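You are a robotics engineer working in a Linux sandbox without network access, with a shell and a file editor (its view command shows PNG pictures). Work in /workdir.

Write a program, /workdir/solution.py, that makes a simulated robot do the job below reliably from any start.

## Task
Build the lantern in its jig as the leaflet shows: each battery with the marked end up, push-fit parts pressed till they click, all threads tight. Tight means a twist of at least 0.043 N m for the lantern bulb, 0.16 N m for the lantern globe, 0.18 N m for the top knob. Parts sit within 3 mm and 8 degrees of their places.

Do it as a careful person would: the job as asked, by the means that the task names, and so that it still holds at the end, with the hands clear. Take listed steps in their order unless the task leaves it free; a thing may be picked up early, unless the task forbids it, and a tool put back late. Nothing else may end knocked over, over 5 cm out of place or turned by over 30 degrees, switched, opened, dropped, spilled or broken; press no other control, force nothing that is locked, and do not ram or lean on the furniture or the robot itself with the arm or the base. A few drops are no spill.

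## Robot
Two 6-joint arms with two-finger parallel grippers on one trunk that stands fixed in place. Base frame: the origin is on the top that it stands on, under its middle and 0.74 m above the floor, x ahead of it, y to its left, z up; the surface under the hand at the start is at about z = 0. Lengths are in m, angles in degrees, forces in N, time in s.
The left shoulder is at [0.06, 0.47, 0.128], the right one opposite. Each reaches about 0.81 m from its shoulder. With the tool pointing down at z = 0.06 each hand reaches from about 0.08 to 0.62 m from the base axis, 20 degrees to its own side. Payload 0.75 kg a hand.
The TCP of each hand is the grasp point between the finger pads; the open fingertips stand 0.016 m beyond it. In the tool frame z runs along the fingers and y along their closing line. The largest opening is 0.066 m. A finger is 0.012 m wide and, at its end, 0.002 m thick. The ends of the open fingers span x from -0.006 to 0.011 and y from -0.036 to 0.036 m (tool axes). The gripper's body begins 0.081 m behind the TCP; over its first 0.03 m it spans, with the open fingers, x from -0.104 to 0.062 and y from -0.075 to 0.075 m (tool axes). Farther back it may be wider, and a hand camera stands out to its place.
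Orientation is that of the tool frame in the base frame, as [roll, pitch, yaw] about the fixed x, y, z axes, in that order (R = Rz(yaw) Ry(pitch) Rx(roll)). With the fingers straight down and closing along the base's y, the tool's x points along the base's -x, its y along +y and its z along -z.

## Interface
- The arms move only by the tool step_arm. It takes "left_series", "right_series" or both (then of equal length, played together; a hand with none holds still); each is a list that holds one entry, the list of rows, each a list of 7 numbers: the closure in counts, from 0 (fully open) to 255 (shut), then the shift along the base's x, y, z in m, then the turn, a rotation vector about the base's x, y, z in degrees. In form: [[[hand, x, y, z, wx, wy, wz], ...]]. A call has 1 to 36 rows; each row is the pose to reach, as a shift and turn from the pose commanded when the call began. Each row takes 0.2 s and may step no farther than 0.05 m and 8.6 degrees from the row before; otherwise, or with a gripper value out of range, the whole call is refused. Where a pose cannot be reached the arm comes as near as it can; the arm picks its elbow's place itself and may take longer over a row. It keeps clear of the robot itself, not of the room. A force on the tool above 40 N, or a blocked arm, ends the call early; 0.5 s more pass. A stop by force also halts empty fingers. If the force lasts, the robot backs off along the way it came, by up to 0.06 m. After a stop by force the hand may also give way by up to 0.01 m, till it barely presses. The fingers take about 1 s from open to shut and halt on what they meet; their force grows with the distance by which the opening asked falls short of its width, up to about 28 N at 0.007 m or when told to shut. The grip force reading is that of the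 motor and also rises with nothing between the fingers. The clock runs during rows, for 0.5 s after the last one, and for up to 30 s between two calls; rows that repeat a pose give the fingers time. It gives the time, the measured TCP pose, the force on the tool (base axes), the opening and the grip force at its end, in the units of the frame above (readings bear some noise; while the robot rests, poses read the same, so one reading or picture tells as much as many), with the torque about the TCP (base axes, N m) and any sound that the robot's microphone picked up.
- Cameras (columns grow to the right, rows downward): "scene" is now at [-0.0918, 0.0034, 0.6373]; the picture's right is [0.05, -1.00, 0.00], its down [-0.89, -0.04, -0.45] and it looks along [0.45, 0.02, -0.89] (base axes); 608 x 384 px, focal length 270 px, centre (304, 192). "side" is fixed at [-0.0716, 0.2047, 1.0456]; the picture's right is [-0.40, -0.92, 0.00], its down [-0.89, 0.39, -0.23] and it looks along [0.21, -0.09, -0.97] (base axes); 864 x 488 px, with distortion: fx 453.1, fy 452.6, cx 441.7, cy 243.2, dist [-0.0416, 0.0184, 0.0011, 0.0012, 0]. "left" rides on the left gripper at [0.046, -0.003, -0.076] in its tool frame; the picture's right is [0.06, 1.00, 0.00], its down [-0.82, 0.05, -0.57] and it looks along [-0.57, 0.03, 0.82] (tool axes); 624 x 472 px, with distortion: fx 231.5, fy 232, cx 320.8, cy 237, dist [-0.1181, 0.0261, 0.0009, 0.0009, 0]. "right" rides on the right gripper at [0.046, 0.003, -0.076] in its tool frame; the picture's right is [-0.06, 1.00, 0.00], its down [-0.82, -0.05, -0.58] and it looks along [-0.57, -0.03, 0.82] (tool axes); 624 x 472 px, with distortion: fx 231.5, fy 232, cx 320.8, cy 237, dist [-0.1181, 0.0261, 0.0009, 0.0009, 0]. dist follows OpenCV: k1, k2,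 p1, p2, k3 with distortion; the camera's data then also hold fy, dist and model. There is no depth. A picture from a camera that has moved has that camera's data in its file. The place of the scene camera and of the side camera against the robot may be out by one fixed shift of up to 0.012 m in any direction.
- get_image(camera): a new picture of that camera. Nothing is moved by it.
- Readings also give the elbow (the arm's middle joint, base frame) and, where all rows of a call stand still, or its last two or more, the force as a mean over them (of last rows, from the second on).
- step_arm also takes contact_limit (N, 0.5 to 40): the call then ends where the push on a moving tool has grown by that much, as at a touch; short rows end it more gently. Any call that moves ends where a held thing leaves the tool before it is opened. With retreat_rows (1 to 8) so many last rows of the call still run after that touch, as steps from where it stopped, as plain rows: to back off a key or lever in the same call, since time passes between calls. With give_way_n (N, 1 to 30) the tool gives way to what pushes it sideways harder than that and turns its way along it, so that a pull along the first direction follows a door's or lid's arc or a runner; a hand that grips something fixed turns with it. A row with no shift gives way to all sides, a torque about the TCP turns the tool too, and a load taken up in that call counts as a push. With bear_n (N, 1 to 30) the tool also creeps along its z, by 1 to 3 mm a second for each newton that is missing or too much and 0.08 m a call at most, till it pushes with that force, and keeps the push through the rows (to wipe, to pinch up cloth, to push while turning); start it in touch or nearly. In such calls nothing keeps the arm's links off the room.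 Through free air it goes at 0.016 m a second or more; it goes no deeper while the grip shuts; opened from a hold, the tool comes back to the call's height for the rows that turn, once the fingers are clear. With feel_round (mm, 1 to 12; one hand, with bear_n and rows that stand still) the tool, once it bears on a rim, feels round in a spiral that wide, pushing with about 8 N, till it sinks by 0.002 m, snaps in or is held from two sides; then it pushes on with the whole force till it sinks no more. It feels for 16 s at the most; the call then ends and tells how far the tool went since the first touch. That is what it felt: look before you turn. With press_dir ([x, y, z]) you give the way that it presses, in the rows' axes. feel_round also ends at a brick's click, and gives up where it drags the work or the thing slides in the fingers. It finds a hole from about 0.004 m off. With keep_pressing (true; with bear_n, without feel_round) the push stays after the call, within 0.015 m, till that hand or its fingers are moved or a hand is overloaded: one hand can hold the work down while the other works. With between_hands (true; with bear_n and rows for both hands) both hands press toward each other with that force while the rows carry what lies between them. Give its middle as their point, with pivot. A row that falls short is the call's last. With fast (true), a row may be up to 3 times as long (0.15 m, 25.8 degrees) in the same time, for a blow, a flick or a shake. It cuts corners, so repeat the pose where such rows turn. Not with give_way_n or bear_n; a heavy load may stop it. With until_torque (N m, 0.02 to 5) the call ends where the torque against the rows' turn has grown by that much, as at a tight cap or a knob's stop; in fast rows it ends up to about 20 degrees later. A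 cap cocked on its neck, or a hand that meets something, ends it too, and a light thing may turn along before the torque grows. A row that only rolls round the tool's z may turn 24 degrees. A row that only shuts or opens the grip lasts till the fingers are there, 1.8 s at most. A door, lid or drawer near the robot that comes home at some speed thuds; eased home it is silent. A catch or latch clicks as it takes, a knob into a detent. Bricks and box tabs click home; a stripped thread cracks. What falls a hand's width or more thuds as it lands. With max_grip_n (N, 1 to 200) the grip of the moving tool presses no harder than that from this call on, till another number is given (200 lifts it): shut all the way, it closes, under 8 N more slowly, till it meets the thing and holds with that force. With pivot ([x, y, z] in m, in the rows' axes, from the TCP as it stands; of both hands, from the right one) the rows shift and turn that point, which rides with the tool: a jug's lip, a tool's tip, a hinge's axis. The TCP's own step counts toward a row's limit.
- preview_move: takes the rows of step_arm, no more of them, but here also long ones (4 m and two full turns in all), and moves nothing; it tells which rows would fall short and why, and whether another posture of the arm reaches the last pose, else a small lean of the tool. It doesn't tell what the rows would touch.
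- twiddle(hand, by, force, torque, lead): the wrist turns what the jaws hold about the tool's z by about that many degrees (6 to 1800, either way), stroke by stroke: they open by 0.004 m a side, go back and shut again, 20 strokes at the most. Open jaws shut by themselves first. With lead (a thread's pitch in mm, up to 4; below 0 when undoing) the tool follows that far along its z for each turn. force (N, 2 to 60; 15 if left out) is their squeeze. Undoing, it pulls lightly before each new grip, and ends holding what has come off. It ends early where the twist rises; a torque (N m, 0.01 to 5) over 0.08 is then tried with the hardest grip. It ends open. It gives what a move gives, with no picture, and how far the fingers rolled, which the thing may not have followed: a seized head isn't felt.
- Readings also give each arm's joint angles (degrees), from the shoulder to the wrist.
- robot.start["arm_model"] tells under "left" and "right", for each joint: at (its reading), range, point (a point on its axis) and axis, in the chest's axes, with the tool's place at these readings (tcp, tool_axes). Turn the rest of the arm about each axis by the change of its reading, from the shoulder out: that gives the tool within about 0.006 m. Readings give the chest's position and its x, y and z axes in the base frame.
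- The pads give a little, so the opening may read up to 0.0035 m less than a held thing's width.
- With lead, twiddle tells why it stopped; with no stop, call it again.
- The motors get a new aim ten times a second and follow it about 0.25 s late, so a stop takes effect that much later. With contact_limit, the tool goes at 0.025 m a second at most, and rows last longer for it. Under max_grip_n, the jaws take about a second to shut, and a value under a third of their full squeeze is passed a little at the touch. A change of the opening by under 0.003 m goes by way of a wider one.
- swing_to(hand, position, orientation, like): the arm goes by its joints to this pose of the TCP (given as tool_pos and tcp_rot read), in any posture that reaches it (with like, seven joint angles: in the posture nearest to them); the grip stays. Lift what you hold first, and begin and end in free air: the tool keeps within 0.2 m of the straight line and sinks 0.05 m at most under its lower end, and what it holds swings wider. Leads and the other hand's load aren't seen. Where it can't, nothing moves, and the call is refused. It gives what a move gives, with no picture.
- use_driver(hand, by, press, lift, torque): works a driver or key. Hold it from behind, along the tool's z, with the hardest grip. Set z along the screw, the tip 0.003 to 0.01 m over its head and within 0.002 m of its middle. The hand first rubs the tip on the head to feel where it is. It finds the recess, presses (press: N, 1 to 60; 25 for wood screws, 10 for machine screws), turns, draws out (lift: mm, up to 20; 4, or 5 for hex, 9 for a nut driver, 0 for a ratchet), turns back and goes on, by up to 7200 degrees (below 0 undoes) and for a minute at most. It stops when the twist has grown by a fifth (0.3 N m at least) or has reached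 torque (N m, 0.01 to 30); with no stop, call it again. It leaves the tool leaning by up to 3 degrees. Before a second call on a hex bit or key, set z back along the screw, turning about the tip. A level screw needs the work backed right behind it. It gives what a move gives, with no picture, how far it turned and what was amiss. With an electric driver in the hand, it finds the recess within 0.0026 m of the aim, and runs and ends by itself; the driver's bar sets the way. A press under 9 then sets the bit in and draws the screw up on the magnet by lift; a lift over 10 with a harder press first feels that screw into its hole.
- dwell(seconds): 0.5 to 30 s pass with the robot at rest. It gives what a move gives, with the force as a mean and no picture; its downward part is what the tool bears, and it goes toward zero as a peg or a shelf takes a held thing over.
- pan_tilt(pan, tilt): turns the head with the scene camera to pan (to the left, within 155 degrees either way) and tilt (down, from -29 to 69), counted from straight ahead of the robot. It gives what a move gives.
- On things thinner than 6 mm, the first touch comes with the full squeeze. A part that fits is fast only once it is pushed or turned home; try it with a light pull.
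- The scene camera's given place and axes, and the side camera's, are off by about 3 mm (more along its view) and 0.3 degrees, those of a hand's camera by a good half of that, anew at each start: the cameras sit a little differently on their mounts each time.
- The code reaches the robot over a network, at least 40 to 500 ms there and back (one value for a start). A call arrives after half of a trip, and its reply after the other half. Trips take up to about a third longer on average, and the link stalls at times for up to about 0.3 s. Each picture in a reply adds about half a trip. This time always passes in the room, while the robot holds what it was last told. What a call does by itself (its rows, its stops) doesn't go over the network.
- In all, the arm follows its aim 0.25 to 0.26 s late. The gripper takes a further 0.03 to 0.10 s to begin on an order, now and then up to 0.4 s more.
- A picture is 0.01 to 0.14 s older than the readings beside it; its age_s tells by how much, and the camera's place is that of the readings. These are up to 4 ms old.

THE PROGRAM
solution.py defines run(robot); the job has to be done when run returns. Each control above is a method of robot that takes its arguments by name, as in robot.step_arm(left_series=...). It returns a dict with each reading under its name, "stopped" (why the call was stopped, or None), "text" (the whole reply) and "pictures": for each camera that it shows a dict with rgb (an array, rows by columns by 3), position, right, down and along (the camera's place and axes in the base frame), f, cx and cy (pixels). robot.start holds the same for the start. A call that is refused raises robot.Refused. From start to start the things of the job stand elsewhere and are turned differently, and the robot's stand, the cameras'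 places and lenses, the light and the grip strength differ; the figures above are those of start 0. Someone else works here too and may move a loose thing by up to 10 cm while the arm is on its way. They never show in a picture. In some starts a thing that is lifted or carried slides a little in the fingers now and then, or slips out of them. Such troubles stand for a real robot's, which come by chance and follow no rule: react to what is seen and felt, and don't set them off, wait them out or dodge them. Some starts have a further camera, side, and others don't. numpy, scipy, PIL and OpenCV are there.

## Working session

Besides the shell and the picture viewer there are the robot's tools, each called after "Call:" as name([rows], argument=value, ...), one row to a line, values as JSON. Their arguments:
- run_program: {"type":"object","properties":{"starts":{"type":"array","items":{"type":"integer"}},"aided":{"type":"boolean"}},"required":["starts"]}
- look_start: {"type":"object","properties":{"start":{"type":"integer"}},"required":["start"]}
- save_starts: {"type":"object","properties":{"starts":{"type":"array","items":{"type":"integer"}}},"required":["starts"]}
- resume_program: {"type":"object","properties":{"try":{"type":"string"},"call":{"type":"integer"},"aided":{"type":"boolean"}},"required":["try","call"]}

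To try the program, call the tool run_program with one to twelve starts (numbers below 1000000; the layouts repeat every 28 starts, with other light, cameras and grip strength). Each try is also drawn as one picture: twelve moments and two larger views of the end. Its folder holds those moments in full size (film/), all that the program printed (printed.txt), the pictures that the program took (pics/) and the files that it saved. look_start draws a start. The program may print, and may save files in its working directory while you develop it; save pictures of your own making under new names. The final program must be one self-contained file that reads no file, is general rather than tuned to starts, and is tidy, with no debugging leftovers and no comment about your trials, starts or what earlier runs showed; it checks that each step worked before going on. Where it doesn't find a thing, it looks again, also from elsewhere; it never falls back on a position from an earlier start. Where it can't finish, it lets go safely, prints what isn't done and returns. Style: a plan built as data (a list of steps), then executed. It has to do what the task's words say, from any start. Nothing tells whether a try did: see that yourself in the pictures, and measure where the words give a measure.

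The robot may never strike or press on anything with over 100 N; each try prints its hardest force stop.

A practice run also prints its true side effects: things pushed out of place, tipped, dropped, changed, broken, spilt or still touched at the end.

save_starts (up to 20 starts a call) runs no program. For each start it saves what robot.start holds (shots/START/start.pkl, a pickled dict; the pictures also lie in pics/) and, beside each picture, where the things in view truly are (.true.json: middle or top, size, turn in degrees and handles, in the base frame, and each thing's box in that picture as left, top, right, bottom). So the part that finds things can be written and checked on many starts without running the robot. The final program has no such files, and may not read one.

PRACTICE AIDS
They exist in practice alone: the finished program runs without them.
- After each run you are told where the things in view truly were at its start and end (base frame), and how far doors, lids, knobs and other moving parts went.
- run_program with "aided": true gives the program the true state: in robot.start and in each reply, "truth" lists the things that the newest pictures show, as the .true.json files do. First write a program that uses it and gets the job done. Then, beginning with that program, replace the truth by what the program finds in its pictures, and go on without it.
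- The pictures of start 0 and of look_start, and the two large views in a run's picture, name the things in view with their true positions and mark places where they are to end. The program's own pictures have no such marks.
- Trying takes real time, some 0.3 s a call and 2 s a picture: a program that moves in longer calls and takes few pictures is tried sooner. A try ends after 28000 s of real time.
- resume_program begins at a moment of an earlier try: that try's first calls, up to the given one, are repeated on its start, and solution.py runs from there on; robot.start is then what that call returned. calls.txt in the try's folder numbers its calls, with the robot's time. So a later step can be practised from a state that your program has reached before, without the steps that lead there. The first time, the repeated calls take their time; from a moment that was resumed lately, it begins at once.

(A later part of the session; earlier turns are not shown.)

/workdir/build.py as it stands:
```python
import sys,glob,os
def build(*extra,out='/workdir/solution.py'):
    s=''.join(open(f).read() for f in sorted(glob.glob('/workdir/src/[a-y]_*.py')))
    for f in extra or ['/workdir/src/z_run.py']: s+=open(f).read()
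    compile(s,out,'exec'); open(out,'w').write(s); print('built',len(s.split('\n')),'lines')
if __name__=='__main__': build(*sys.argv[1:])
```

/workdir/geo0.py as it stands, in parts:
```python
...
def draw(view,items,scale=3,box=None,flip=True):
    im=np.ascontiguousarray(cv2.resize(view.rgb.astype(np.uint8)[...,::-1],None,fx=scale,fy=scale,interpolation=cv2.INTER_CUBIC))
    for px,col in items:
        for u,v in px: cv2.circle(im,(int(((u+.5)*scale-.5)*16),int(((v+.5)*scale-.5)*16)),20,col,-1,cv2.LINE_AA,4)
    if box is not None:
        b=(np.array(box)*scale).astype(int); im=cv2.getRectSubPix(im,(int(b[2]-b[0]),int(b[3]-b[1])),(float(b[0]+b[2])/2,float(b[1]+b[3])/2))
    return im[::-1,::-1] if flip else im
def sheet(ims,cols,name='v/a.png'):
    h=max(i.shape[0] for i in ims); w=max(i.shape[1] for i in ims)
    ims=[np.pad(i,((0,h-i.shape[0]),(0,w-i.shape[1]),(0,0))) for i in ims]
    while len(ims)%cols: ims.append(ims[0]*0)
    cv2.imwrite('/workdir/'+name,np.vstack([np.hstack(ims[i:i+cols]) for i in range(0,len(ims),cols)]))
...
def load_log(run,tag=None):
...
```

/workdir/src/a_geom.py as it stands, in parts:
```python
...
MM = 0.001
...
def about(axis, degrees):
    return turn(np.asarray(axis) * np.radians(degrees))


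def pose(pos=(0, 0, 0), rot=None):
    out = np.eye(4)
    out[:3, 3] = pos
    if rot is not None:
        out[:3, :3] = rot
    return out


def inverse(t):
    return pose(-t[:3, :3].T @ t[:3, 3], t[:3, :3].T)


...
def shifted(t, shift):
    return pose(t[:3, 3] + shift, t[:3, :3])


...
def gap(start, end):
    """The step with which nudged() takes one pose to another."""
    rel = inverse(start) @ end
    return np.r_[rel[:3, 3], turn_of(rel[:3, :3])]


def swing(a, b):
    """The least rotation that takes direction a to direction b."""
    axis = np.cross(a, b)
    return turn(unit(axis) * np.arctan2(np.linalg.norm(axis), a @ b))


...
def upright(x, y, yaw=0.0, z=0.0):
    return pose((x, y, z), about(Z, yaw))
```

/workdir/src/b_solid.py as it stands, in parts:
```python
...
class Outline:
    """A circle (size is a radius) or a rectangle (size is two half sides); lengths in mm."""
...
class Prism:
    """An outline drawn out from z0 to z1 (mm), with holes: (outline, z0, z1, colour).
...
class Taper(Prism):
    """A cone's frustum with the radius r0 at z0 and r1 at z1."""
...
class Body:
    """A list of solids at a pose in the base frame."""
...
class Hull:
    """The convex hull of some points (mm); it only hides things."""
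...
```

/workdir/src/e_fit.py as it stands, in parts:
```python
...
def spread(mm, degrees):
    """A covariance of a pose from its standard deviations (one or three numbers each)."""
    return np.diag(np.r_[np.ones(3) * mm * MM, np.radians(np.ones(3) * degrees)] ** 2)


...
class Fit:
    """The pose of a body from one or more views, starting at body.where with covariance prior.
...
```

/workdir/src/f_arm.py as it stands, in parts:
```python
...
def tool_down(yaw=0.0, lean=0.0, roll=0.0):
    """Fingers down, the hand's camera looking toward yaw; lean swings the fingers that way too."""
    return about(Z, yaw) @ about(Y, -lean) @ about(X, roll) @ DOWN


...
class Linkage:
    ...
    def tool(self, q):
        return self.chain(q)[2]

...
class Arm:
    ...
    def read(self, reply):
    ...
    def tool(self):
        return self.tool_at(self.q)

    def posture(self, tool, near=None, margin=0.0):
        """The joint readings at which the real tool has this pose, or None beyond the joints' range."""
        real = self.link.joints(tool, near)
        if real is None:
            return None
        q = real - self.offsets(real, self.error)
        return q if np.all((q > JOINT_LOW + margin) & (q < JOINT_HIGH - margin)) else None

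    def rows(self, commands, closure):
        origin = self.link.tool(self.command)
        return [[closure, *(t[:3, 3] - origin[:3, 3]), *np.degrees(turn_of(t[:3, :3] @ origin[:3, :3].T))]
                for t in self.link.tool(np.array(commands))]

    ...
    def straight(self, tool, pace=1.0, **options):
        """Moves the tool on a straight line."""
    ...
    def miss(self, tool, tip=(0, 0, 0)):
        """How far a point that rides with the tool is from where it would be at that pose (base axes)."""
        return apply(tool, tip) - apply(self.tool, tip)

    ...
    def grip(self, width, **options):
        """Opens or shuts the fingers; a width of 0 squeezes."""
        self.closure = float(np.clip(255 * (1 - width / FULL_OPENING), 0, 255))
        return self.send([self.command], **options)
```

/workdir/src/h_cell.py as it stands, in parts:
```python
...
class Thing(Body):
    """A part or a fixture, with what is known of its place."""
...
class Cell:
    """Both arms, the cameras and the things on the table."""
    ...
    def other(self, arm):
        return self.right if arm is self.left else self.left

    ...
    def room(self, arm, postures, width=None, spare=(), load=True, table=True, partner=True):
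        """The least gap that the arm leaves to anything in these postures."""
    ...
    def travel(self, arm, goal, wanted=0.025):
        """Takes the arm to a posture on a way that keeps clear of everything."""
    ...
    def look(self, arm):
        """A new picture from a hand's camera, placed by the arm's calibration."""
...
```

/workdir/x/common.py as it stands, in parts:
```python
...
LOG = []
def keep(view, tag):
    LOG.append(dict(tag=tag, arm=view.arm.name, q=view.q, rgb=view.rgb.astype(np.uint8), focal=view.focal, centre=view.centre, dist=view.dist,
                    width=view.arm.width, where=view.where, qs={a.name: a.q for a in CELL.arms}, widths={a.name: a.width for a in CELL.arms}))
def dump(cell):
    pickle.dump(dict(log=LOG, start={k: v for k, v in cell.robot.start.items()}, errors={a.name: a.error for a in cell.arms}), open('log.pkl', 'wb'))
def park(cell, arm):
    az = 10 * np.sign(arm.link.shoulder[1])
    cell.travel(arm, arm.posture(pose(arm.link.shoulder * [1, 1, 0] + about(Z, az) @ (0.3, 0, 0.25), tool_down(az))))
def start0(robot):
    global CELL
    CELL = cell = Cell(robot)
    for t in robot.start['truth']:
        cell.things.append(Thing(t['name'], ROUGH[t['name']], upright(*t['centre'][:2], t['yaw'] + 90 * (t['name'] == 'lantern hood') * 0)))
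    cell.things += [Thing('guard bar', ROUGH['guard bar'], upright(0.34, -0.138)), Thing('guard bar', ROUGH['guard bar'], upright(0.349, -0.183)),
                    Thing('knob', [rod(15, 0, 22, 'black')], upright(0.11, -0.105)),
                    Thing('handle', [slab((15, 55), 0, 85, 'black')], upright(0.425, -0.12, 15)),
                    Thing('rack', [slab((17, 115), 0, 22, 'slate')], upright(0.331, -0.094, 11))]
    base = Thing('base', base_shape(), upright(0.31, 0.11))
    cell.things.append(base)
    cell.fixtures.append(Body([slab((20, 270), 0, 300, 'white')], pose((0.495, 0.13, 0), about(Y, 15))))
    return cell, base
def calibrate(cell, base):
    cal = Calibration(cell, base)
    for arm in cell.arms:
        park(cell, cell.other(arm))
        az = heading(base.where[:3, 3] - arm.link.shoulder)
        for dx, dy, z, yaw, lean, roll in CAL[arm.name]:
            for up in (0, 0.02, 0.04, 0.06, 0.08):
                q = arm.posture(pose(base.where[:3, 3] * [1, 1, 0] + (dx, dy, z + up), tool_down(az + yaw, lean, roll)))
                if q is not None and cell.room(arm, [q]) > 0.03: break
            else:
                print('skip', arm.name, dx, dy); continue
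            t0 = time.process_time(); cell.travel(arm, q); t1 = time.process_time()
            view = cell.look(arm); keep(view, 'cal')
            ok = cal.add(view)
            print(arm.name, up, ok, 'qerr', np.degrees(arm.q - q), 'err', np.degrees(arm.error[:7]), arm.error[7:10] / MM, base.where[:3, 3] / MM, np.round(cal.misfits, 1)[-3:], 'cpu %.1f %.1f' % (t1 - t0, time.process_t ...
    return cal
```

View /workdir/v/a.png

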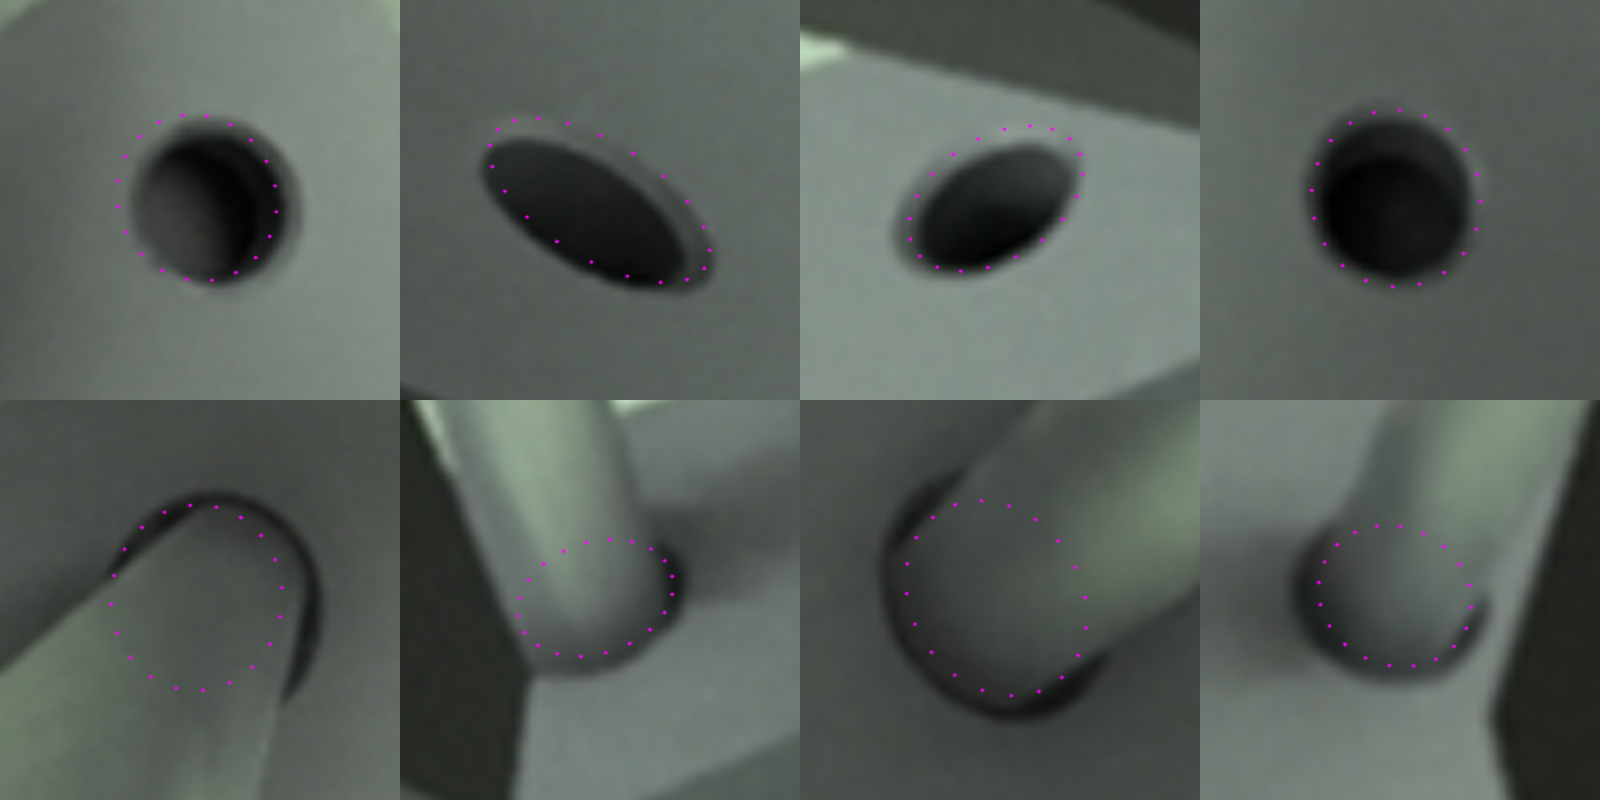

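```bash
cd /workdir
cat > src/c_parts.py <<'EOF'


# ---------------------------------------------------------------- the parts (mm, standing on z = 0)

def corners(offset):
    return [(sx * offset, sy * offset) for sx in (-1, 1) for sy in (-1, 1)]


def rod(radius, z0, z1, top, side=None, at=(0, 0), **options):
    return Prism(Outline(radius, at), z0, z1, top, side, **options)


def slab(half, z0, z1, top, side=None, at=(0, 0), corner=0.0, **options):
    return Prism(Outline(half, at, corner), z0, z1, top, side, **options)


def bore(size, z0, z1, colour, at=(0, 0)):
    return Outline(size, at), z0, z1, colour


def ring(outer, inner, z0, z1, top, side=None, inside=None, at=(0, 0), **options):
    return rod(outer, z0, z1, top, side, at, holes=[bore(inner, z0, z1, inside or top, at)], **options)


def capped(radius, height, chamfer, colour):
    return [rod(radius, 0, height - chamfer, colour),
            Taper(radius, radius - chamfer, height - chamfer, height, colour, edges='t')]


WELLS, POSTS, LEGS = corners(23), corners(43.3), [(0, -36.2), (0, 36.2)]
BAR_HOLES, BULB_HOLE = [(0, y) for y in (45, 0, -45, -90)], (0, 90)

SHAPES = {
    'base': [
        slab((56.1, 56.1), 3, 37.4, 'yellow', 'ochre', corner=7, edges='t', trust=0.5,
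             holes=[bore(16.9, 9.4, 99, 'well', at) for at in WELLS]),
        slab((53.1, 53.1), 37.4, 46, 'yellow', 'ochre', corner=6, edges='th',
             holes=[bore(16.9, 0, 46, 'ochre', at) for at in WELLS]),
        rod(4.85, 46, 82.6, 'black', edges='tf'),
        slab((68, 78), 0, 3, 'white', edges=''),
        *[rod(8.1, 9.4, 9.9, 'gold', at=at, edges='t') for at in WELLS],
        *[slab(half, 46, 46.1, 'black', at=(x, y), edges='t', trust=0.4) for x, y in corners(43.7)
          for half in [(1.3, 5.5), (5.5, 1.3)][:1 + (x * y < 0)]]],
    'battery': [rod(16.4, 0, 45.7, 'red'), rod(16.4, 45.7, 59.6, 'white', edges='tf'),
                rod(4.7, 59.6, 61.4, 'white', edges='')],
    'disc': [rod(42.2, 0, 3, 'green', edges='tb'), ring(38.3, 27, 3, 3.1, 'gold', inside='green', edges='th'),
             ring(12, 5.2, 3, 15, 'black', inside='pit')],
    'cover': [
        slab((55.4, 55.4), 0, 54.4, 'black', corner=7, edges='tb', trust=0.15),
        ring(26.4, 23.8, 54.4, 68.9, 'yellow', 'ochre', 'well'),
        rod(11.2, 54.4, 88.3, 'white', 'chalk', holes=[bore(5.2, 76, 99, 'black')], edges='tf'),
        Taper(11.2, 10.2, 88.3, 89.3, 'white', holes=[bore(5.2, 76, 89.3, 'black')], edges='th', trust=0.6),
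        rod(4, 54.4, 63.4, 'white', at=(-43.3, 0), edges='tf'),
        *[ring(9.6, 6.1, 54.4, 64, 'yellow', 'ochre', 'well', at) for at in POSTS]],
    'cone': [rod(22.5, 0, 17.6, 'any', edges='tb', trust=0.6),
             Taper(22.5, 15.6, 17.6, 26.8, 'any', holes=[bore(11.25, 0, 26.8, 'black')], edges='th')],
    'button': capped(8.8, 15, 0.8, 'red'),
    'bulb': [rod(4.85, 0, 11, 'chalk', edges='bf', trust=0.6), Taper(4.85, 8.5, 11, 18, 'cream', edges=''),
             rod(8.5, 18, 31, 'cream'), Taper(8.5, 6, 31, 36.3, 'cream', edges='t')],
    'tube': [ring(14.5, 11.45, 0, 47.8, 'white', inside='slate')],
    'gasket': [ring(30.1, 26.9, 0, 7.8, 'orange')],
    'globe': [rod(29.8, 80, 87.5, 'black'), rod(4, 87.5, 123.3, 'steel', edges='f', trust=0.7),
              ring(30, 27, 0, 6, 'slate', edges='b', trust=0.7), rod(29.5, 6, 80, 'glass', edges='')],
    'bar': [rod(5.95, 0, 103.5, 'steel')],
    'hood': [
        slab((56.4, 56.4), 0, 6, 'yellow', 'ochre', corner=7, edges='th',
             holes=[bore(6.7, 0, 6, 'well', at) for at in POSTS]),
        ring(19, 4.4, 6, 18, 'yellow', 'ochre', 'well', edges='h'),
        *[slab((8.75, 8.75), 6, 15, 'black', at=at, holes=[bore((6.2, 6.2), 0, 15, 'black', at)], edges='tbf')
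          for at in LEGS]],
    'washer': [ring(13, 4.5, 0, 7.8, 'blue', inside='pit')],
    'knob': capped(15, 19.8, 1.5, 'black'),
    'handle': [slab((6.4, 41.8), 64, 75.5, 'black', corner=1), *[slab((6, 6), 0, 64, 'black', at=at) for at in LEGS]],
    'stand': [slab((20.3, 53), 0, 4, 'slate', edges='tb'),
              *[slab((9.5, 9.5), 4, 14, 'slate', at=at, edges='', holes=[bore((7, 7), 0, 14, 'pit', at)]) for at in LEGS]],
    'rack': [slab((19.9, 110), 0, 20, 'slate',
                  holes=[bore(7.3, 6, 20, 'pit', at) for at in BAR_HOLES] + [bore(5.7, 6, 20, 'pit', BULB_HOLE)])],
}


def finger_shape(width):
    outline = [(-3, -0.3, 16.3), (9.5, -0.3, 16.3), (-3, 2.5, 16.3), (9.5, 2.5, 16.3),
               (-15, -0.3, -60), (28, -0.3, -60), (-15, 32, -60), (28, 32, -60)]
    return [Hull([(x, side * (width / MM / 2 + y), z) for x, y, z in outline], 'finger') for side in (-1, 1)]
EOF
python3 - <<'EOF'
s=open('/workdir/x/common.py').read()
a=s.index('ROUGH = '); b=s.index('CAL = ')
s=s[:a]+s[b:]
a=s.index('def start0'); b=s.index('def calibrate')
s=s[:a]+'''AT0 = [('battery', .2108, -.060), ('battery', .1038, .150), ('battery', .1768, .168), ('battery', .28516, .28903), ('disc', .0915, .2806), ('cone', .2384, -.1983),
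       ('tube', .4181, .0304), ('gasket', .4153, .1704), ('hood', .3201, .4336, 55.9), ('washer', .2671, -.0076), ('cover', .3986, .2805), ('button', .265, -.1196),
       ('bulb', .3055, -.2765), ('globe', .1609, .0663), ('knob', .119, -.1057), ('rack', .3379, -.0938, 10.7), ('stand', .445, -.1286, 11.9), ('handle', .445, -.1286, 11.9, .004), ('base', .3024, .1156)]
def start0(robot):
    global CELL
    CELL = cell = Cell(robot)
    cell.things = [Thing(k, SHAPES[k], upright(*at)) for k, *at in AT0]
    rack = [t for t in cell.things if t.kind == 'rack'][0]
    cell.things += [Thing('bar', SHAPES['bar'], rack.where @ pose((0, y * MM, .006))) for _, y in BAR_HOLES]
    cell.fixtures.append(Body([slab((20, 270), 0, 300, 'white')], pose((0.505, 0.13, 0), about(Y, 15))))
    D = pickle.load(open('/workdir/runs/007_start0/log.pkl', 'rb'))
    for a in cell.arms: a.error = D['errors'][a.name]
    return cell, [t for t in cell.things if t.kind == 'base'][0]
SENDS = []
def spy(arm, verbose=False):
    send = arm.send
    def wrapped(commands, **o):
        r = send(commands, **o)
        SENDS.append(dict(arm=arm.name, cmds=np.array(commands), q=arm.q.copy(), force=arm.force, o=o, width=arm.width, clock=arm.reply['clock'], moment=arm.reply[arm.name + '_moment']))
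        extra = [l for l in arm.reply['text'].split('\\n') if l and not l.startswith(('clock', 'left_', 'right_', 'chest', 'head', 'left joints', 'right joints'))]
        if extra or r: print('   >>', r, extra)
        return r
    arm.send = wrapped
'''+s[b:]
s=s.replace("pickle.dump(dict(log=LOG,","pickle.dump(dict(log=LOG, sends=SENDS,")
open('/workdir/x/common.py','w').write(s)
EOF
cat > x/e1.py <<'EOF'

def say(arm, goal, tag=''):
    print('%-10s miss %s rot %s F %s w %.1f' % (tag, arm.miss(goal) / MM, np.degrees(arm.tool[:3, :3] @ gap(arm.tool, goal)[3:]), arm.force, arm.width / MM))
def settle(arm, goal, n=5, tag=''):
    for i in range(n):
        arm.straight(goal); say(arm, goal, tag)
        m = arm.miss(goal)
        if np.linalg.norm(m[:2]) < .3 * MM and abs(m[2]) < .7 * MM: break
def run(robot):
    cell, base = start0(robot)
    L, R = cell.arms
    for a in cell.arms: spy(a)
    try:
        park(cell, R)
        bat = cell.things[3]
        rot = tool_down(-130)
        grasp = pose(bat.where[:3, 3] + (0, 0, .055) - rot[:, 0] * .003, rot)
        hover = shifted(grasp, (0, 0, .06))
        print('room', cell.room(L, [L.posture(grasp)], 0.05, spare=[bat]))
        cell.travel(L, L.posture(hover)); say(L, hover, 'travel')
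        v = cell.look(L); keep(v, 'hover')
        f = Fit(bat, [v], spread(np.array([3, 3, .4]), .01)); print('fit', f.step[:3] / MM, f.agreement, f.count); bat.where = f.where
        grasp = pose(bat.where[:3, 3] + (0, 0, .055) - rot[:, 0] * .003, rot)
        L.grip(0.05)
        settle(L, shifted(grasp, (0, 0, .03)), tag='above')
        settle(L, grasp, tag='grasp')
        keep(cell.look(L), 'at')
        L.grip(0); say(L, grasp, 'grip'); print(L.reply['left_gripper_force'])
        L.held, L.in_hand = bat, inverse(L.tool) @ bat.where
        print('in hand', L.in_hand[:3, 3] / MM)
        def inhand(tag):
            v = cell.look(L); keep(v, tag); v.doubt = spread(0, 0)
            f = Fit(Body(bat.solids, L.tool @ L.in_hand), [v], spread(2, 3)); L.in_hand = inverse(L.tool) @ f.where
            print(tag, 'in hand', L.in_hand[:3, 3] / MM, np.degrees(L.in_hand[:2, 2]), f.agreement, f.count, np.sqrt(np.diag(f.cov)) * np.r_[[1e3] * 3, [57] * 3])
        inhand('gripped')
        settle(L, shifted(grasp, (0, 0, .09)), 1, 'lift'); inhand('lifted')
        seat = base.where @ pose((-.023, .023, .046))
        def goal(h):
            want = tool_down(-45); want = swing((want @ L.in_hand[:3, :3])[:, 2], Z) @ want
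            return pose(seat[:3, 3] + (0, 0, h) - want @ L.in_hand[:3, 3], want)
        cell.travel(L, L.posture(goal(.04))); say(L, goal(.04), 'travel'); inhand('carried')
        settle(L, goal(.015), tag='15'); settle(L, goal(.004), tag='4'); inhand('over')
        q = R.posture(pose((.25, -.02, .15), tool_down(70, 35))); print('room', cell.room(R, [q])); cell.travel(R, q); keep(cell.look(R), 'side')
        for h in (2, 0, -2, -4, -7, -10, -15, -20, -25, -30, -34, -37, -39):
            L.straight(goal(h * MM)); say(L, goal(h * MM), str(h))
        inhand('in'); keep(cell.look(R), 'side')
        L.grip(0.045); say(L, goal(-.039), 'open'); L.held = None; bat.where = shifted(seat, (0, 0, -.0366))
        settle(L, goal(0.02), 1); keep(cell.look(L), 'after')
        t = L.link.tool(L.q); t[:3, 3] += (0, .05, .05)
        r = robot.swing_to(hand='left', position=list(t[:3, 3]), orientation=list(Rotation.from_matrix(t[:3, :3]).as_euler('xyz', degrees=True))); L.read(r)
        print(r['text'][:600], gap(L.link.tool(L.q), t) * np.r_[[1e3] * 3, [57] * 3])
    finally:
        dump(cell)
EOF
python3 build.py x/common.py x/e1.py
```

```text
built 1095 lines
```

Call:
run_program(starts=[0], aided=true)

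```text
start 0: the program ran to its end; ended at 50 s after 53 calls; force stops 0; side effects: none; picture: runs/008_start0/film.png
truly, at the start (base frame, m): large battery middle [0.203, -0.061, 0.031], turned 83.0 degrees; large battery middle [0.096, 0.149, 0.031], turned 46.0 degrees; large battery middle [0.169, 0.167, 0.031], turned 113.0 degrees; large battery middle [0.277, 0.288, 0.031], turned -63.0 degrees; contact disc middle [0.083, 0.28, 0.008], turned 47.0 degrees; reflector cone middle [0.231, -0.199, 0.014], turned 151.0 degrees; diffuser tube middle [0.41, 0.03, 0.024], turned -138.0 degrees; globe gasket middle [0.407, 0.17, 0.004], turned 115.0 degrees; lantern hood middle [0.311, 0.433, 0.009], turned 146.0 degrees; sealing washer middle [0.259, -0.009, 0.004], turned -105.0 degrees; battery cover middle [0.39, 0.28, 0.045], turned -90.0 degrees; switch button middle [0.258, -0.12, 0.008], turned 47.0 degrees; lantern bulb middle [0.299, -0.277, 0.019], turned 102.0 degrees; lantern globe middle [0.153, 0.065, 0.062], turned 131.0 degrees; guard bar middle [0.322, -0.049, 0.058], turned -79.0 degrees; guard bar middle [0.331, -0.094, 0.058], turned -79.0 degrees
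truly, at the end (base frame, m): large battery middle [0.203, -0.061, 0.031], turned 83.0 degrees; large battery middle [0.096, 0.149, 0.031], turned 46.0 degrees; large battery middle [0.169, 0.167, 0.031], turned 113.0 degrees; large battery middle [0.272, 0.138, 0.041], turned 23.0 degrees; contact disc middle [0.083, 0.28, 0.008], turned 47.0 degrees; reflector cone middle [0.231, -0.199, 0.014], turned 151.0 degrees; diffuser tube middle [0.41, 0.03, 0.024], turned -138.0 degrees; globe gasket middle [0.407, 0.17, 0.004], turned 115.0 degrees; lantern hood middle [0.311, 0.433, 0.009], turned 146.0 degrees; sealing washer middle [0.259, -0.009, 0.004], turned -105.0 degrees; battery cover middle [0.39, 0.28, 0.045], turned -90.0 degrees; switch button middle [0.258, -0.12, 0.008], turned 47.0 degrees; lantern bulb middle [0.299, -0.277, 0.019], turned 102.0 degrees; lantern globe middle [0.153, 0.065, 0.062], turned 131.0 degrees; guard bar middle [0.322, -0.049, 0.058], turned -79.0 degrees; guard bar middle [0.331, -0.094, 0.058], turned -79.0 degrees
F [ 1.9 -1.6  1.9] w 31.9
4          miss [1.77 0.91 1.59] rot [ 0.05 -0.21 -0.33] F [-0.1  0.1  0.1] w 31.9
4          miss [-1.46 -1.3  -0.8 ] rot [-0.46  0.04  0.08] F [-0.3  0.1 -5.3] w 31.9
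4          miss [1.86 0.49 0.89] rot [ 0.1  -0.27  0.07] F [ 4.  -7.3 -0.5] w 31.9
4          miss [-2.07 -0.83 -1.47] rot [ 0.12  0.15 -0.33] F [-0.7  0.6 -6.2] w 31.9
over in hand [ 2.42 -0.39 52.2 ] [-0.34 -0.44] 0.8153769994251463 67 [0.14 0.16 0.2  0.21 0.17 2.98]
room 0.03308082131578392
2          miss [ 1.69  0.89 -0.15] rot [ 0.41 -0.02 -0.22] F [ 1.8 -1.3  1.4] w 31.9
0          miss [-1.82 -0.37 -1.  ] rot [-0.52  0.26  0.69] F [-4.5  5.2 -2.6] w 31.9
-2         miss [0.37 0.19 1.  ] rot [ 0.13 -0.15 -0.51] F [ 4.2 -6.8 -1. ] w 31.9
-4         miss [ 0.39 -0.49  0.97] rot [0.18 0.08 0.6 ] F [ 1.6 -3.1  1.2] w 31.9
-7         miss [ 0.03  0.96 -1.36] rot [ 0.09  0.34 -0.29] F [-3.6  6.  -1.8] w 31.9
-10        miss [-0.03  0.1  -0.09] rot [ 0.19 -0.22 -0.3 ] F [ 0.5 -1.   2.4] w 31.9
-15        miss [ 0.21 -0.54  0.41] rot [-0.09  0.07  0.43] F [ 1.5 -0.8  2.6] w 31.9
-20        miss [ 0.19 -0.37  0.57] rot [-0.09 -0.36 -0.37] F [ 1.9 -1.4  2.8] w 31.9
-25        miss [ 0.06 -0.08 -0.41] rot [0.01 0.26 0.26] F [ 1.  -1.3  1.8] w 31.9
-30        miss [ 0.22 -0.44  0.05] rot [ 0.21 -0.24 -0.34] F [ 1.8 -2.6  1. ] w 31.9
-34        miss [ 0.2  -0.12 -0.2 ] rot [-0.11  0.39  0.19] F [ 0.5 -0.2  1.5] w 31.9
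-37        miss [ 0.07 -0.16 -2.67] rot [0.01 0.12 0.18] F [-1.2 -0.3 10.3] w 31.9
-39        miss [-0.16 -0.11 -4.76] rot [ 0.22 -0.11 -0.42] F [-4.5  4.4 15.5] w 31.9
in in hand [ 1.85 -0.68 52.27] [ 0.3  -0.12] 0.9 40 [0.65 0.62 0.21 0.71 0.7  2.98]
open       miss [ 3.82  4.51 -4.85] rot [ 1.61 -0.06 -0.54] F [-4.92  1.   18.17] w 44.3
           miss [-8.02 -3.48  5.37] rot [-1.14  0.27 -0.04] F [-1.7 -0.3 -4.2] w 45.0
clock: 49.6
left_tool_pos: [0.2844, 0.1947, 0.1518]
left_tcp_rot: [179.8, -4.7, 133.0]
left_ft_force: [3.7, -5.8, 1.4]
left_moment: [-0.12, -0.08, 0.06]
left_grip_width: 0.045
left_gripper_force: 0.1
left_joint angles: [50.8, 4.0, 0.0, 100.0, 0.1, 80.7, 3.7]
left_elbow: [0.1109, 0.4078, 0.423]
right_tool_pos: [0.2381, -0.0289, 0.1393]
right_tcp_rot: [176.2, 32.4, -113.5]
right_ft_force: [-1.1, -0.5, 2.1]
right_moment: [-0.06, 0.03, 0.01]
right_grip_width: 0.066
right_gripper_force: 0.1
right_joint angles: [66.4, 6.1, 0.0, 106.0, 6.5, 35.8, -5.4]
right_elbow: [0.0961, -0.3871, 0.42]
chest posit [  4.01   1.67 -10.97   0.    -1.38   0.04]
```

```bash
cd /workdir; head -34 runs/008_start0/printed.txt; cat > t.py <<'EOF'
from geo0 import *
V,cell,D=load_log('008')
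S=[s for s in D['sends'] if s['arm']=='left']
for a,b in list(zip(S,S[1:]))[:34]:
    print(len(b['cmds']),'dc',np.degrees(b['cmds'][-1]-a['cmds'][-1]),'dq',np.degrees(b['q']-a['q']),'lag',np.degrees(b['cmds'][-1]-b['q']))
ims=[draw(v,[],1.0) for v in V]
sheet([cv2.resize(i,None,fx=.75,fy=.75) for i in ims],4)
EOF
python3 t.py
```

```text
room 0.025274908323467155
travel     miss [ 1.77 -1.11 -0.8 ] rot [-0.37 -1.87 -0.03] F [ 5.4 -4.1  1.3] w 66.0
fit [ 0.62  0.44 -0.31] 0.8492946596327897 81
above      miss [ 0.39 -1.57 -0.1 ] rot [-0.24 -0.22 -0.05] F [ 2.6 -0.5  2.4] w 49.9
above      miss [ 1.6  -0.35  2.73] rot [-0.14 -0.44 -0.34] F [0.3 0.7 1.9] w 49.9
above      miss [-1.87  0.67 -3.95] rot [0.2  0.58 0.74] F [-0.4 -0.6 -4.5] w 49.9
above      miss [1.21 0.06 2.79] rot [ 0.07 -0.22 -0.54] F [ 1.6 -0.1  2.2] w 49.9
above      miss [-1.17  0.19 -3.11] rot [-0.06  0.42  0.34] F [-0.8  0.7 -2.8] w 49.9
grasp      miss [ 1.35 -0.72  2.1 ] rot [ 0.18 -0.46 -0.55] F [ 0.2 -1.5  3.5] w 49.9
grasp      miss [-0.28  1.34 -2.5 ] rot [-0.21  0.3   0.43] F [-0.5  1.4 -4.9] w 49.9
grasp      miss [ 0.36 -0.59  2.07] rot [ 0.09 -0.24  0.05] F [ 0.4 -0.7  3. ] w 49.9
grasp      miss [-0.78  0.83 -1.73] rot [-0.06  0.44 -0.06] F [-0.8  0.4 -4.9] w 49.9
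grasp      miss [ 0.56 -0.77  1.69] rot [-0.11 -0.33 -0.05] F [ 0.8 -0.9  2.8] w 49.9
grip       miss [ 0.94 -1.23  2.93] rot [ 0.03 -0.6  -0.04] F [ 1.14 -1.47  6.11] w 31.9
28.0
in hand [ 3.02  1.91 52.04]
gripped in hand [ 2.59 -0.5  50.58] [-0.11 -0.49] 0.5940072067897217 67 [0.19 0.13 0.53 0.19 0.2  2.98]
lift       miss [-2.16 -0.46  8.25] rot [-1.51 -0.8  -0.33] F [ 0.1  0.8 -5.6] w 31.9
lifted in hand [ 2.52 -0.48 50.41] [ 0.03 -0.54] 0.8055852679750272 65 [0.12 0.13 0.47 0.21 0.14 2.98]
travel     miss [0.93 0.97 5.24] rot [ 0.56  0.07 -0.13] F [-4.4  7.3 -3.2] w 31.9
carried in hand [ 2.42 -0.46 52.28] [-0.34 -0.35] 0.751864264613669 67 [0.13 0.15 0.26 0.21 0.16 2.98]
15         miss [-0.94 -0.51 -0.91] rot [-0.02  0.45  0.05] F [ 1.1 -0.9  1.8] w 31.9
15         miss [0.35 0.87 0.05] rot [ 0.03 -0.05  0.04] F [-3.9  5.6 -3.4] w 31.9
15         miss [-1.28 -0.76  1.74] rot [ 0.1   0.02 -0.05] F [ 4.1 -7.  -1.2] w 31.9
15         miss [-0.16  0.06 -3.15] rot [-0.18  0.03 -0.07] F [ 0.   1.4 -5.1] w 31.9
15         miss [ 0.43 -0.05  2.63] rot [ 0.31 -0.06  0.05] F [ 1.2 -1.2  1.6] w 31.9
4          miss [-0.74 -0.59 -0.36] rot [-0.09  0.23  0.08] F [ 1.9 -1.6  1.9] w 31.9
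4          miss [1.77 0.91 1.59] rot [ 0.05 -0.21 -0.33] F [-0.1  0.1  0.1] w 31.9
4          miss [-1.46 -1.3  -0.8 ] rot [-0.46  0.04  0.08] F [-0.3  0.1 -5.3] w 31.9
4          miss [1.86 0.49 0.89] rot [ 0.1  -0.27  0.07] F [ 4.  -7.3 -0.5] w 31.9
4          miss [-2.07 -0.83 -1.47] rot [ 0.12  0.15 -0.33] F [-0.7  0.6 -6.2] w 31.9
over in hand [ 2.42 -0.39 52.2 ] [-0.34 -0.44] 0.8153769994251463 67 [0.14 0.16 0.2  0.21 0.17 2.98]
room 0.03308082131578392
2          miss [ 1.69  0.89 -0.15] rot [ 0.41 -0.02 -0.22] F [ 1.8 -1.3  1.4] w 31.9
1 dc [0. 0. 0. 0. 0. 0.] dq [ 0.17 -0.14  0.2  -0.09 -0.36 -0.09] lag [ 0.59 -1.45  1.25 -0.57 -1.83  0.69]
1 dc [ 0.25  4.17  4.11 -1.47 -7.78  1.35] dq [ 0.08  2.23  4.13 -0.92 -7.44  0.76] lag [ 0.76  0.49  1.22 -1.12 -2.18  1.28]
1 dc [ 0.16  0.04  0.    0.65 -0.35  0.09] dq [ 0.19  0.32  0.26  0.25 -0.49  0.36] lag [ 0.73  0.21  0.96 -0.72 -2.04  1.01]
1 dc [ 0.   -2.18 -1.53 -0.8   0.74 -0.87] dq [-0.01 -0.7  -0.69 -0.44  0.38 -0.87] lag [ 0.74 -1.27  0.12 -1.08 -1.69  1.02]
1 dc [ 0.    2.32  1.64  0.84 -0.85  1.2 ] dq [ 0.01  0.62  0.79  0.47 -0.71  1.06] lag [ 0.73  0.42  0.97 -0.71 -1.82  1.16]
1 dc [ 0.   -2.1  -1.63 -0.83  1.06 -1.05] dq [ 0.07 -0.51 -0.73 -0.58  0.82 -0.52] lag [ 0.66 -1.17  0.06 -0.96 -1.59  0.63]
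3 dc [-0.41  5.59  4.52  0.95 -7.28  0.67] dq [-0.34  3.83  3.61  0.89 -6.9   0.06] lag [ 0.58  0.59  0.98 -0.9  -1.96  1.24]
1 dc [ 0.64 -2.05 -1.56 -1.14  0.82  0.  ] dq [ 0.65 -0.33 -0.69 -0.97  0.68  0.24] lag [ 0.57 -1.13  0.11 -1.07 -1.82  1.  ]
1 dc [-0.81  2.09  1.61  1.03 -1.06 -0.83] dq [-0.61  0.41  0.59  0.7  -0.76 -0.64] lag [ 0.37  0.55  1.13 -0.74 -2.12  0.81]
1 dc [ 0.6  -2.13 -1.46 -0.88  0.9   1.01] dq [ 0.45 -0.43 -0.39 -0.68  0.37  0.96] lag [ 0.51 -1.15  0.05 -0.94 -1.59  0.86]
1 dc [-0.65  2.1   1.41  1.   -0.67 -1.15] dq [-0.38  0.45  0.27  0.55 -0.09 -0.72] lag [ 0.24  0.5   1.19 -0.49 -2.17  0.43]
1 dc [0. 0. 0. 0. 0. 0.] dq [-0.22  0.13  0.14  0.34 -0.15 -0.43] lag [ 0.46  0.37  1.05 -0.83 -2.03  0.85]
4 dc [  0.53  -8.53 -11.9   -1.09  19.33   1.19] dq [  0.46  -6.74 -10.82  -1.18  18.7    1.24] lag [ 0.53 -1.42 -0.03 -0.75 -1.39  0.8 ]
12 dc [ 16.67  20.62 -22.74   1.84   2.35 100.98] dq [ 16.73  18.72 -21.7    1.52   0.81 101.09] lag [ 0.47  0.48 -1.08 -0.42  0.14  0.69]
1 dc [ 0.1   1.    3.43 -1.13 -3.62  0.11] dq [ 0.14  0.81  2.26 -0.93 -3.14  0.22] lag [ 0.43  0.67  0.09 -0.62 -0.34  0.58]
1 dc [-0.44  0.18 -1.31  1.    0.72 -0.72] dq [ 0.05  0.28 -0.2   0.46  0.16 -0.09] lag [-0.05  0.57 -1.03 -0.08  0.22 -0.05]
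1 dc [-0.08 -2.    1.37 -0.66 -0.64  0.  ] dq [-0.31 -0.03  0.39 -0.02 -0.45 -0.22] lag [ 0.18 -1.4  -0.05 -0.72  0.03  0.17]
1 dc [ 0.63 -0.07 -1.5  -0.04  1.01  0.79] dq [ 0.28 -0.15 -0.77 -0.17  1.15  0.35] lag [ 0.53 -1.31 -0.77 -0.59 -0.1   0.61]
1 dc [-0.45  1.99  1.75  0.73 -1.34 -0.76] dq [-0.11  0.06  1.08  0.37 -1.5  -0.35] lag [ 0.19  0.61 -0.1  -0.23  0.06  0.2 ]
1 dc [ 0.4   0.73  0.67 -0.83 -1.19  0.78] dq [ 0.05  0.66  0.69 -0.5  -1.18  0.18] lag [ 0.55  0.68 -0.12 -0.57  0.05  0.8 ]
1 dc [0.   0.07 0.   0.86 0.   0.  ] dq [ 0.2   0.18  0.14  0.48 -0.2   0.44] lag [ 0.35  0.57 -0.26 -0.18  0.25  0.36]
1 dc [-0.59 -2.01 -1.26 -0.81  0.8  -1.04] dq [-0.32  0.   -0.5  -0.52  0.78 -0.53] lag [ 0.08 -1.45 -1.03 -0.47  0.27 -0.14]
1 dc [ 0.53 -0.12  1.57  0.91 -1.18  0.7 ] dq [ 0.26 -0.12  0.52  0.61 -0.69  0.04] lag [ 0.36 -1.44  0.02 -0.17 -0.23  0.51]
1 dc [-0.52  0.   -1.43 -0.9   0.71  0.05] dq [-0.41 -0.12 -0.31 -0.37  0.18  0.12] lag [ 0.24 -1.32 -1.1  -0.71  0.3   0.44]
1 dc [ 0.64  2.04  1.59  0.76 -1.05  0.  ] dq [ 0.39  0.02  0.67  0.42 -0.86  0.13] lag [ 0.48  0.7  -0.19 -0.37  0.11  0.31]
1 dc [-0.55  0.39 -1.35 -0.86  0.66 -0.88] dq [-0.15  0.62 -0.65 -0.8   0.66 -0.77] lag [ 0.08  0.47 -0.89 -0.43  0.1   0.2 ]
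1 dc [ 0.   -1.99  1.99  1.14 -1.56  1.08] dq [-0.04 -0.04  0.89  0.76 -1.17  0.88] lag [ 0.12 -1.47  0.2  -0.05 -0.29  0.4 ]
1 dc [ 0.4   2.    0.06 -0.82 -0.14 -1.  ] dq [ 0.03 -0.05  0.48 -0.17 -0.59 -1.03] lag [ 0.49  0.58 -0.21 -0.7   0.16  0.43]
1 dc [ 0.    0.37 -1.35 -0.05 -0.08  1.23] dq [ 0.21  0.24 -0.21 -0.3  -0.11  1.21] lag [ 0.28  0.7  -1.35 -0.44  0.19  0.45]
1 dc [-0.6   0.34  1.65  0.85 -0.53 -1.19] dq [-0.34  0.33  0.41  0.58 -0.51 -0.56] lag [ 0.02  0.71 -0.11 -0.17  0.17 -0.18]
1 dc [ 0.54  0.39  0.49 -0.92 -0.86 -0.04] dq [ 0.18  0.35  0.64 -0.44 -0.92 -0.38] lag [ 0.39  0.75 -0.26 -0.65  0.24  0.16]
1 dc [-0.44  0.44  0.33  0.72 -0.81  0.94] dq [-0.17  0.58  0.25  0.4  -0.58  0.46] lag [ 0.12  0.62 -0.18 -0.33  0.01  0.64]
1 dc [ 0.53  0.27  0.54 -0.88 -1.09 -0.73] dq [ 0.24  0.13  0.66 -0.52 -1.22 -0.18] lag [ 0.41  0.76 -0.3  -0.7   0.14  0.09]
1 dc [-0.51  0.56  0.32  0.84 -0.74  0.64] dq [-0.27  0.46  0.48  0.6  -0.83  0.05] lag [ 0.18  0.86 -0.46 -0.46  0.23  0.69]
```

View /workdir/v/a.png

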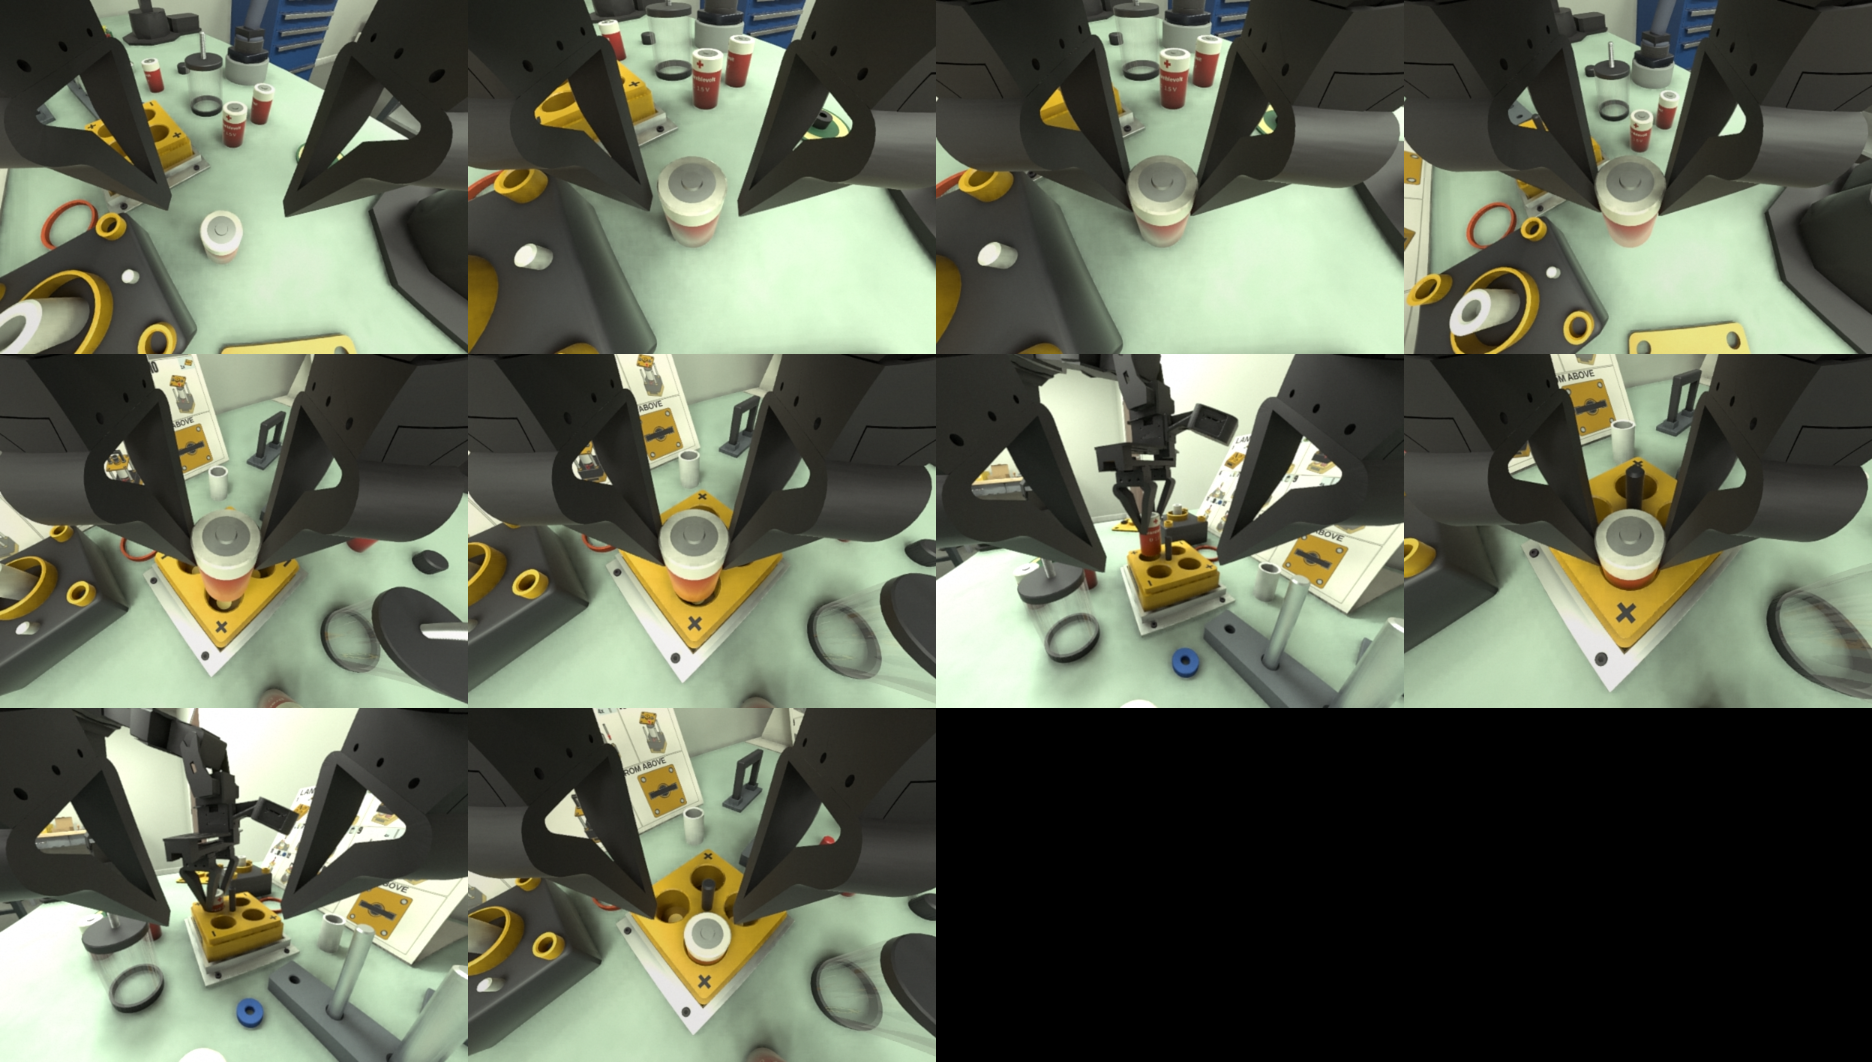

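```bash
cd /workdir; cat > x/e2.py <<'EOF'

def run(robot):
    global CELL
    CELL = cell = Cell(robot)
    L, R = cell.arms
    for a in cell.arms: spy(a)
    rng = np.random.default_rng(1)
    try:
        for a in cell.arms: park(cell, a)
        for arm, p, yaw in ((L, (.33, .12, .2), -50), (L, (.2, .3, .2), -100), (R, (.25, -.1, .2), 60)):
            park(cell, cell.other(arm))
            cell.travel(arm, arm.posture(pose(p, tool_down(yaw))))
            c0 = arm.command.copy(); c = c0.copy()
            amp = np.radians([.5, 1.3, 1, .7, .7, .7])
            for i in range(50):
                kind = i % 5
                new = c0 + amp * rng.uniform(-1.3, 1.3, 6)
                if kind == 0: rows = [new]
                elif kind == 1: rows = [c]
                elif kind == 2: rows = [new] * 3
                elif kind == 3: rows = [new] * 2 + [(c + new) / 2]
                else: rows = [new] * 3 + [c0 + .4 * amp * rng.uniform(-1, 1, 6)]
                arm.send(rows); c = rows[-1]
                if i % 25 == 22:
                    for n in (5, 15): arm.send([c] * n)
    finally:
        dump(cell)
EOF
python3 build.py x/common.py x/e2.py
```

```text
built 1069 lines
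```

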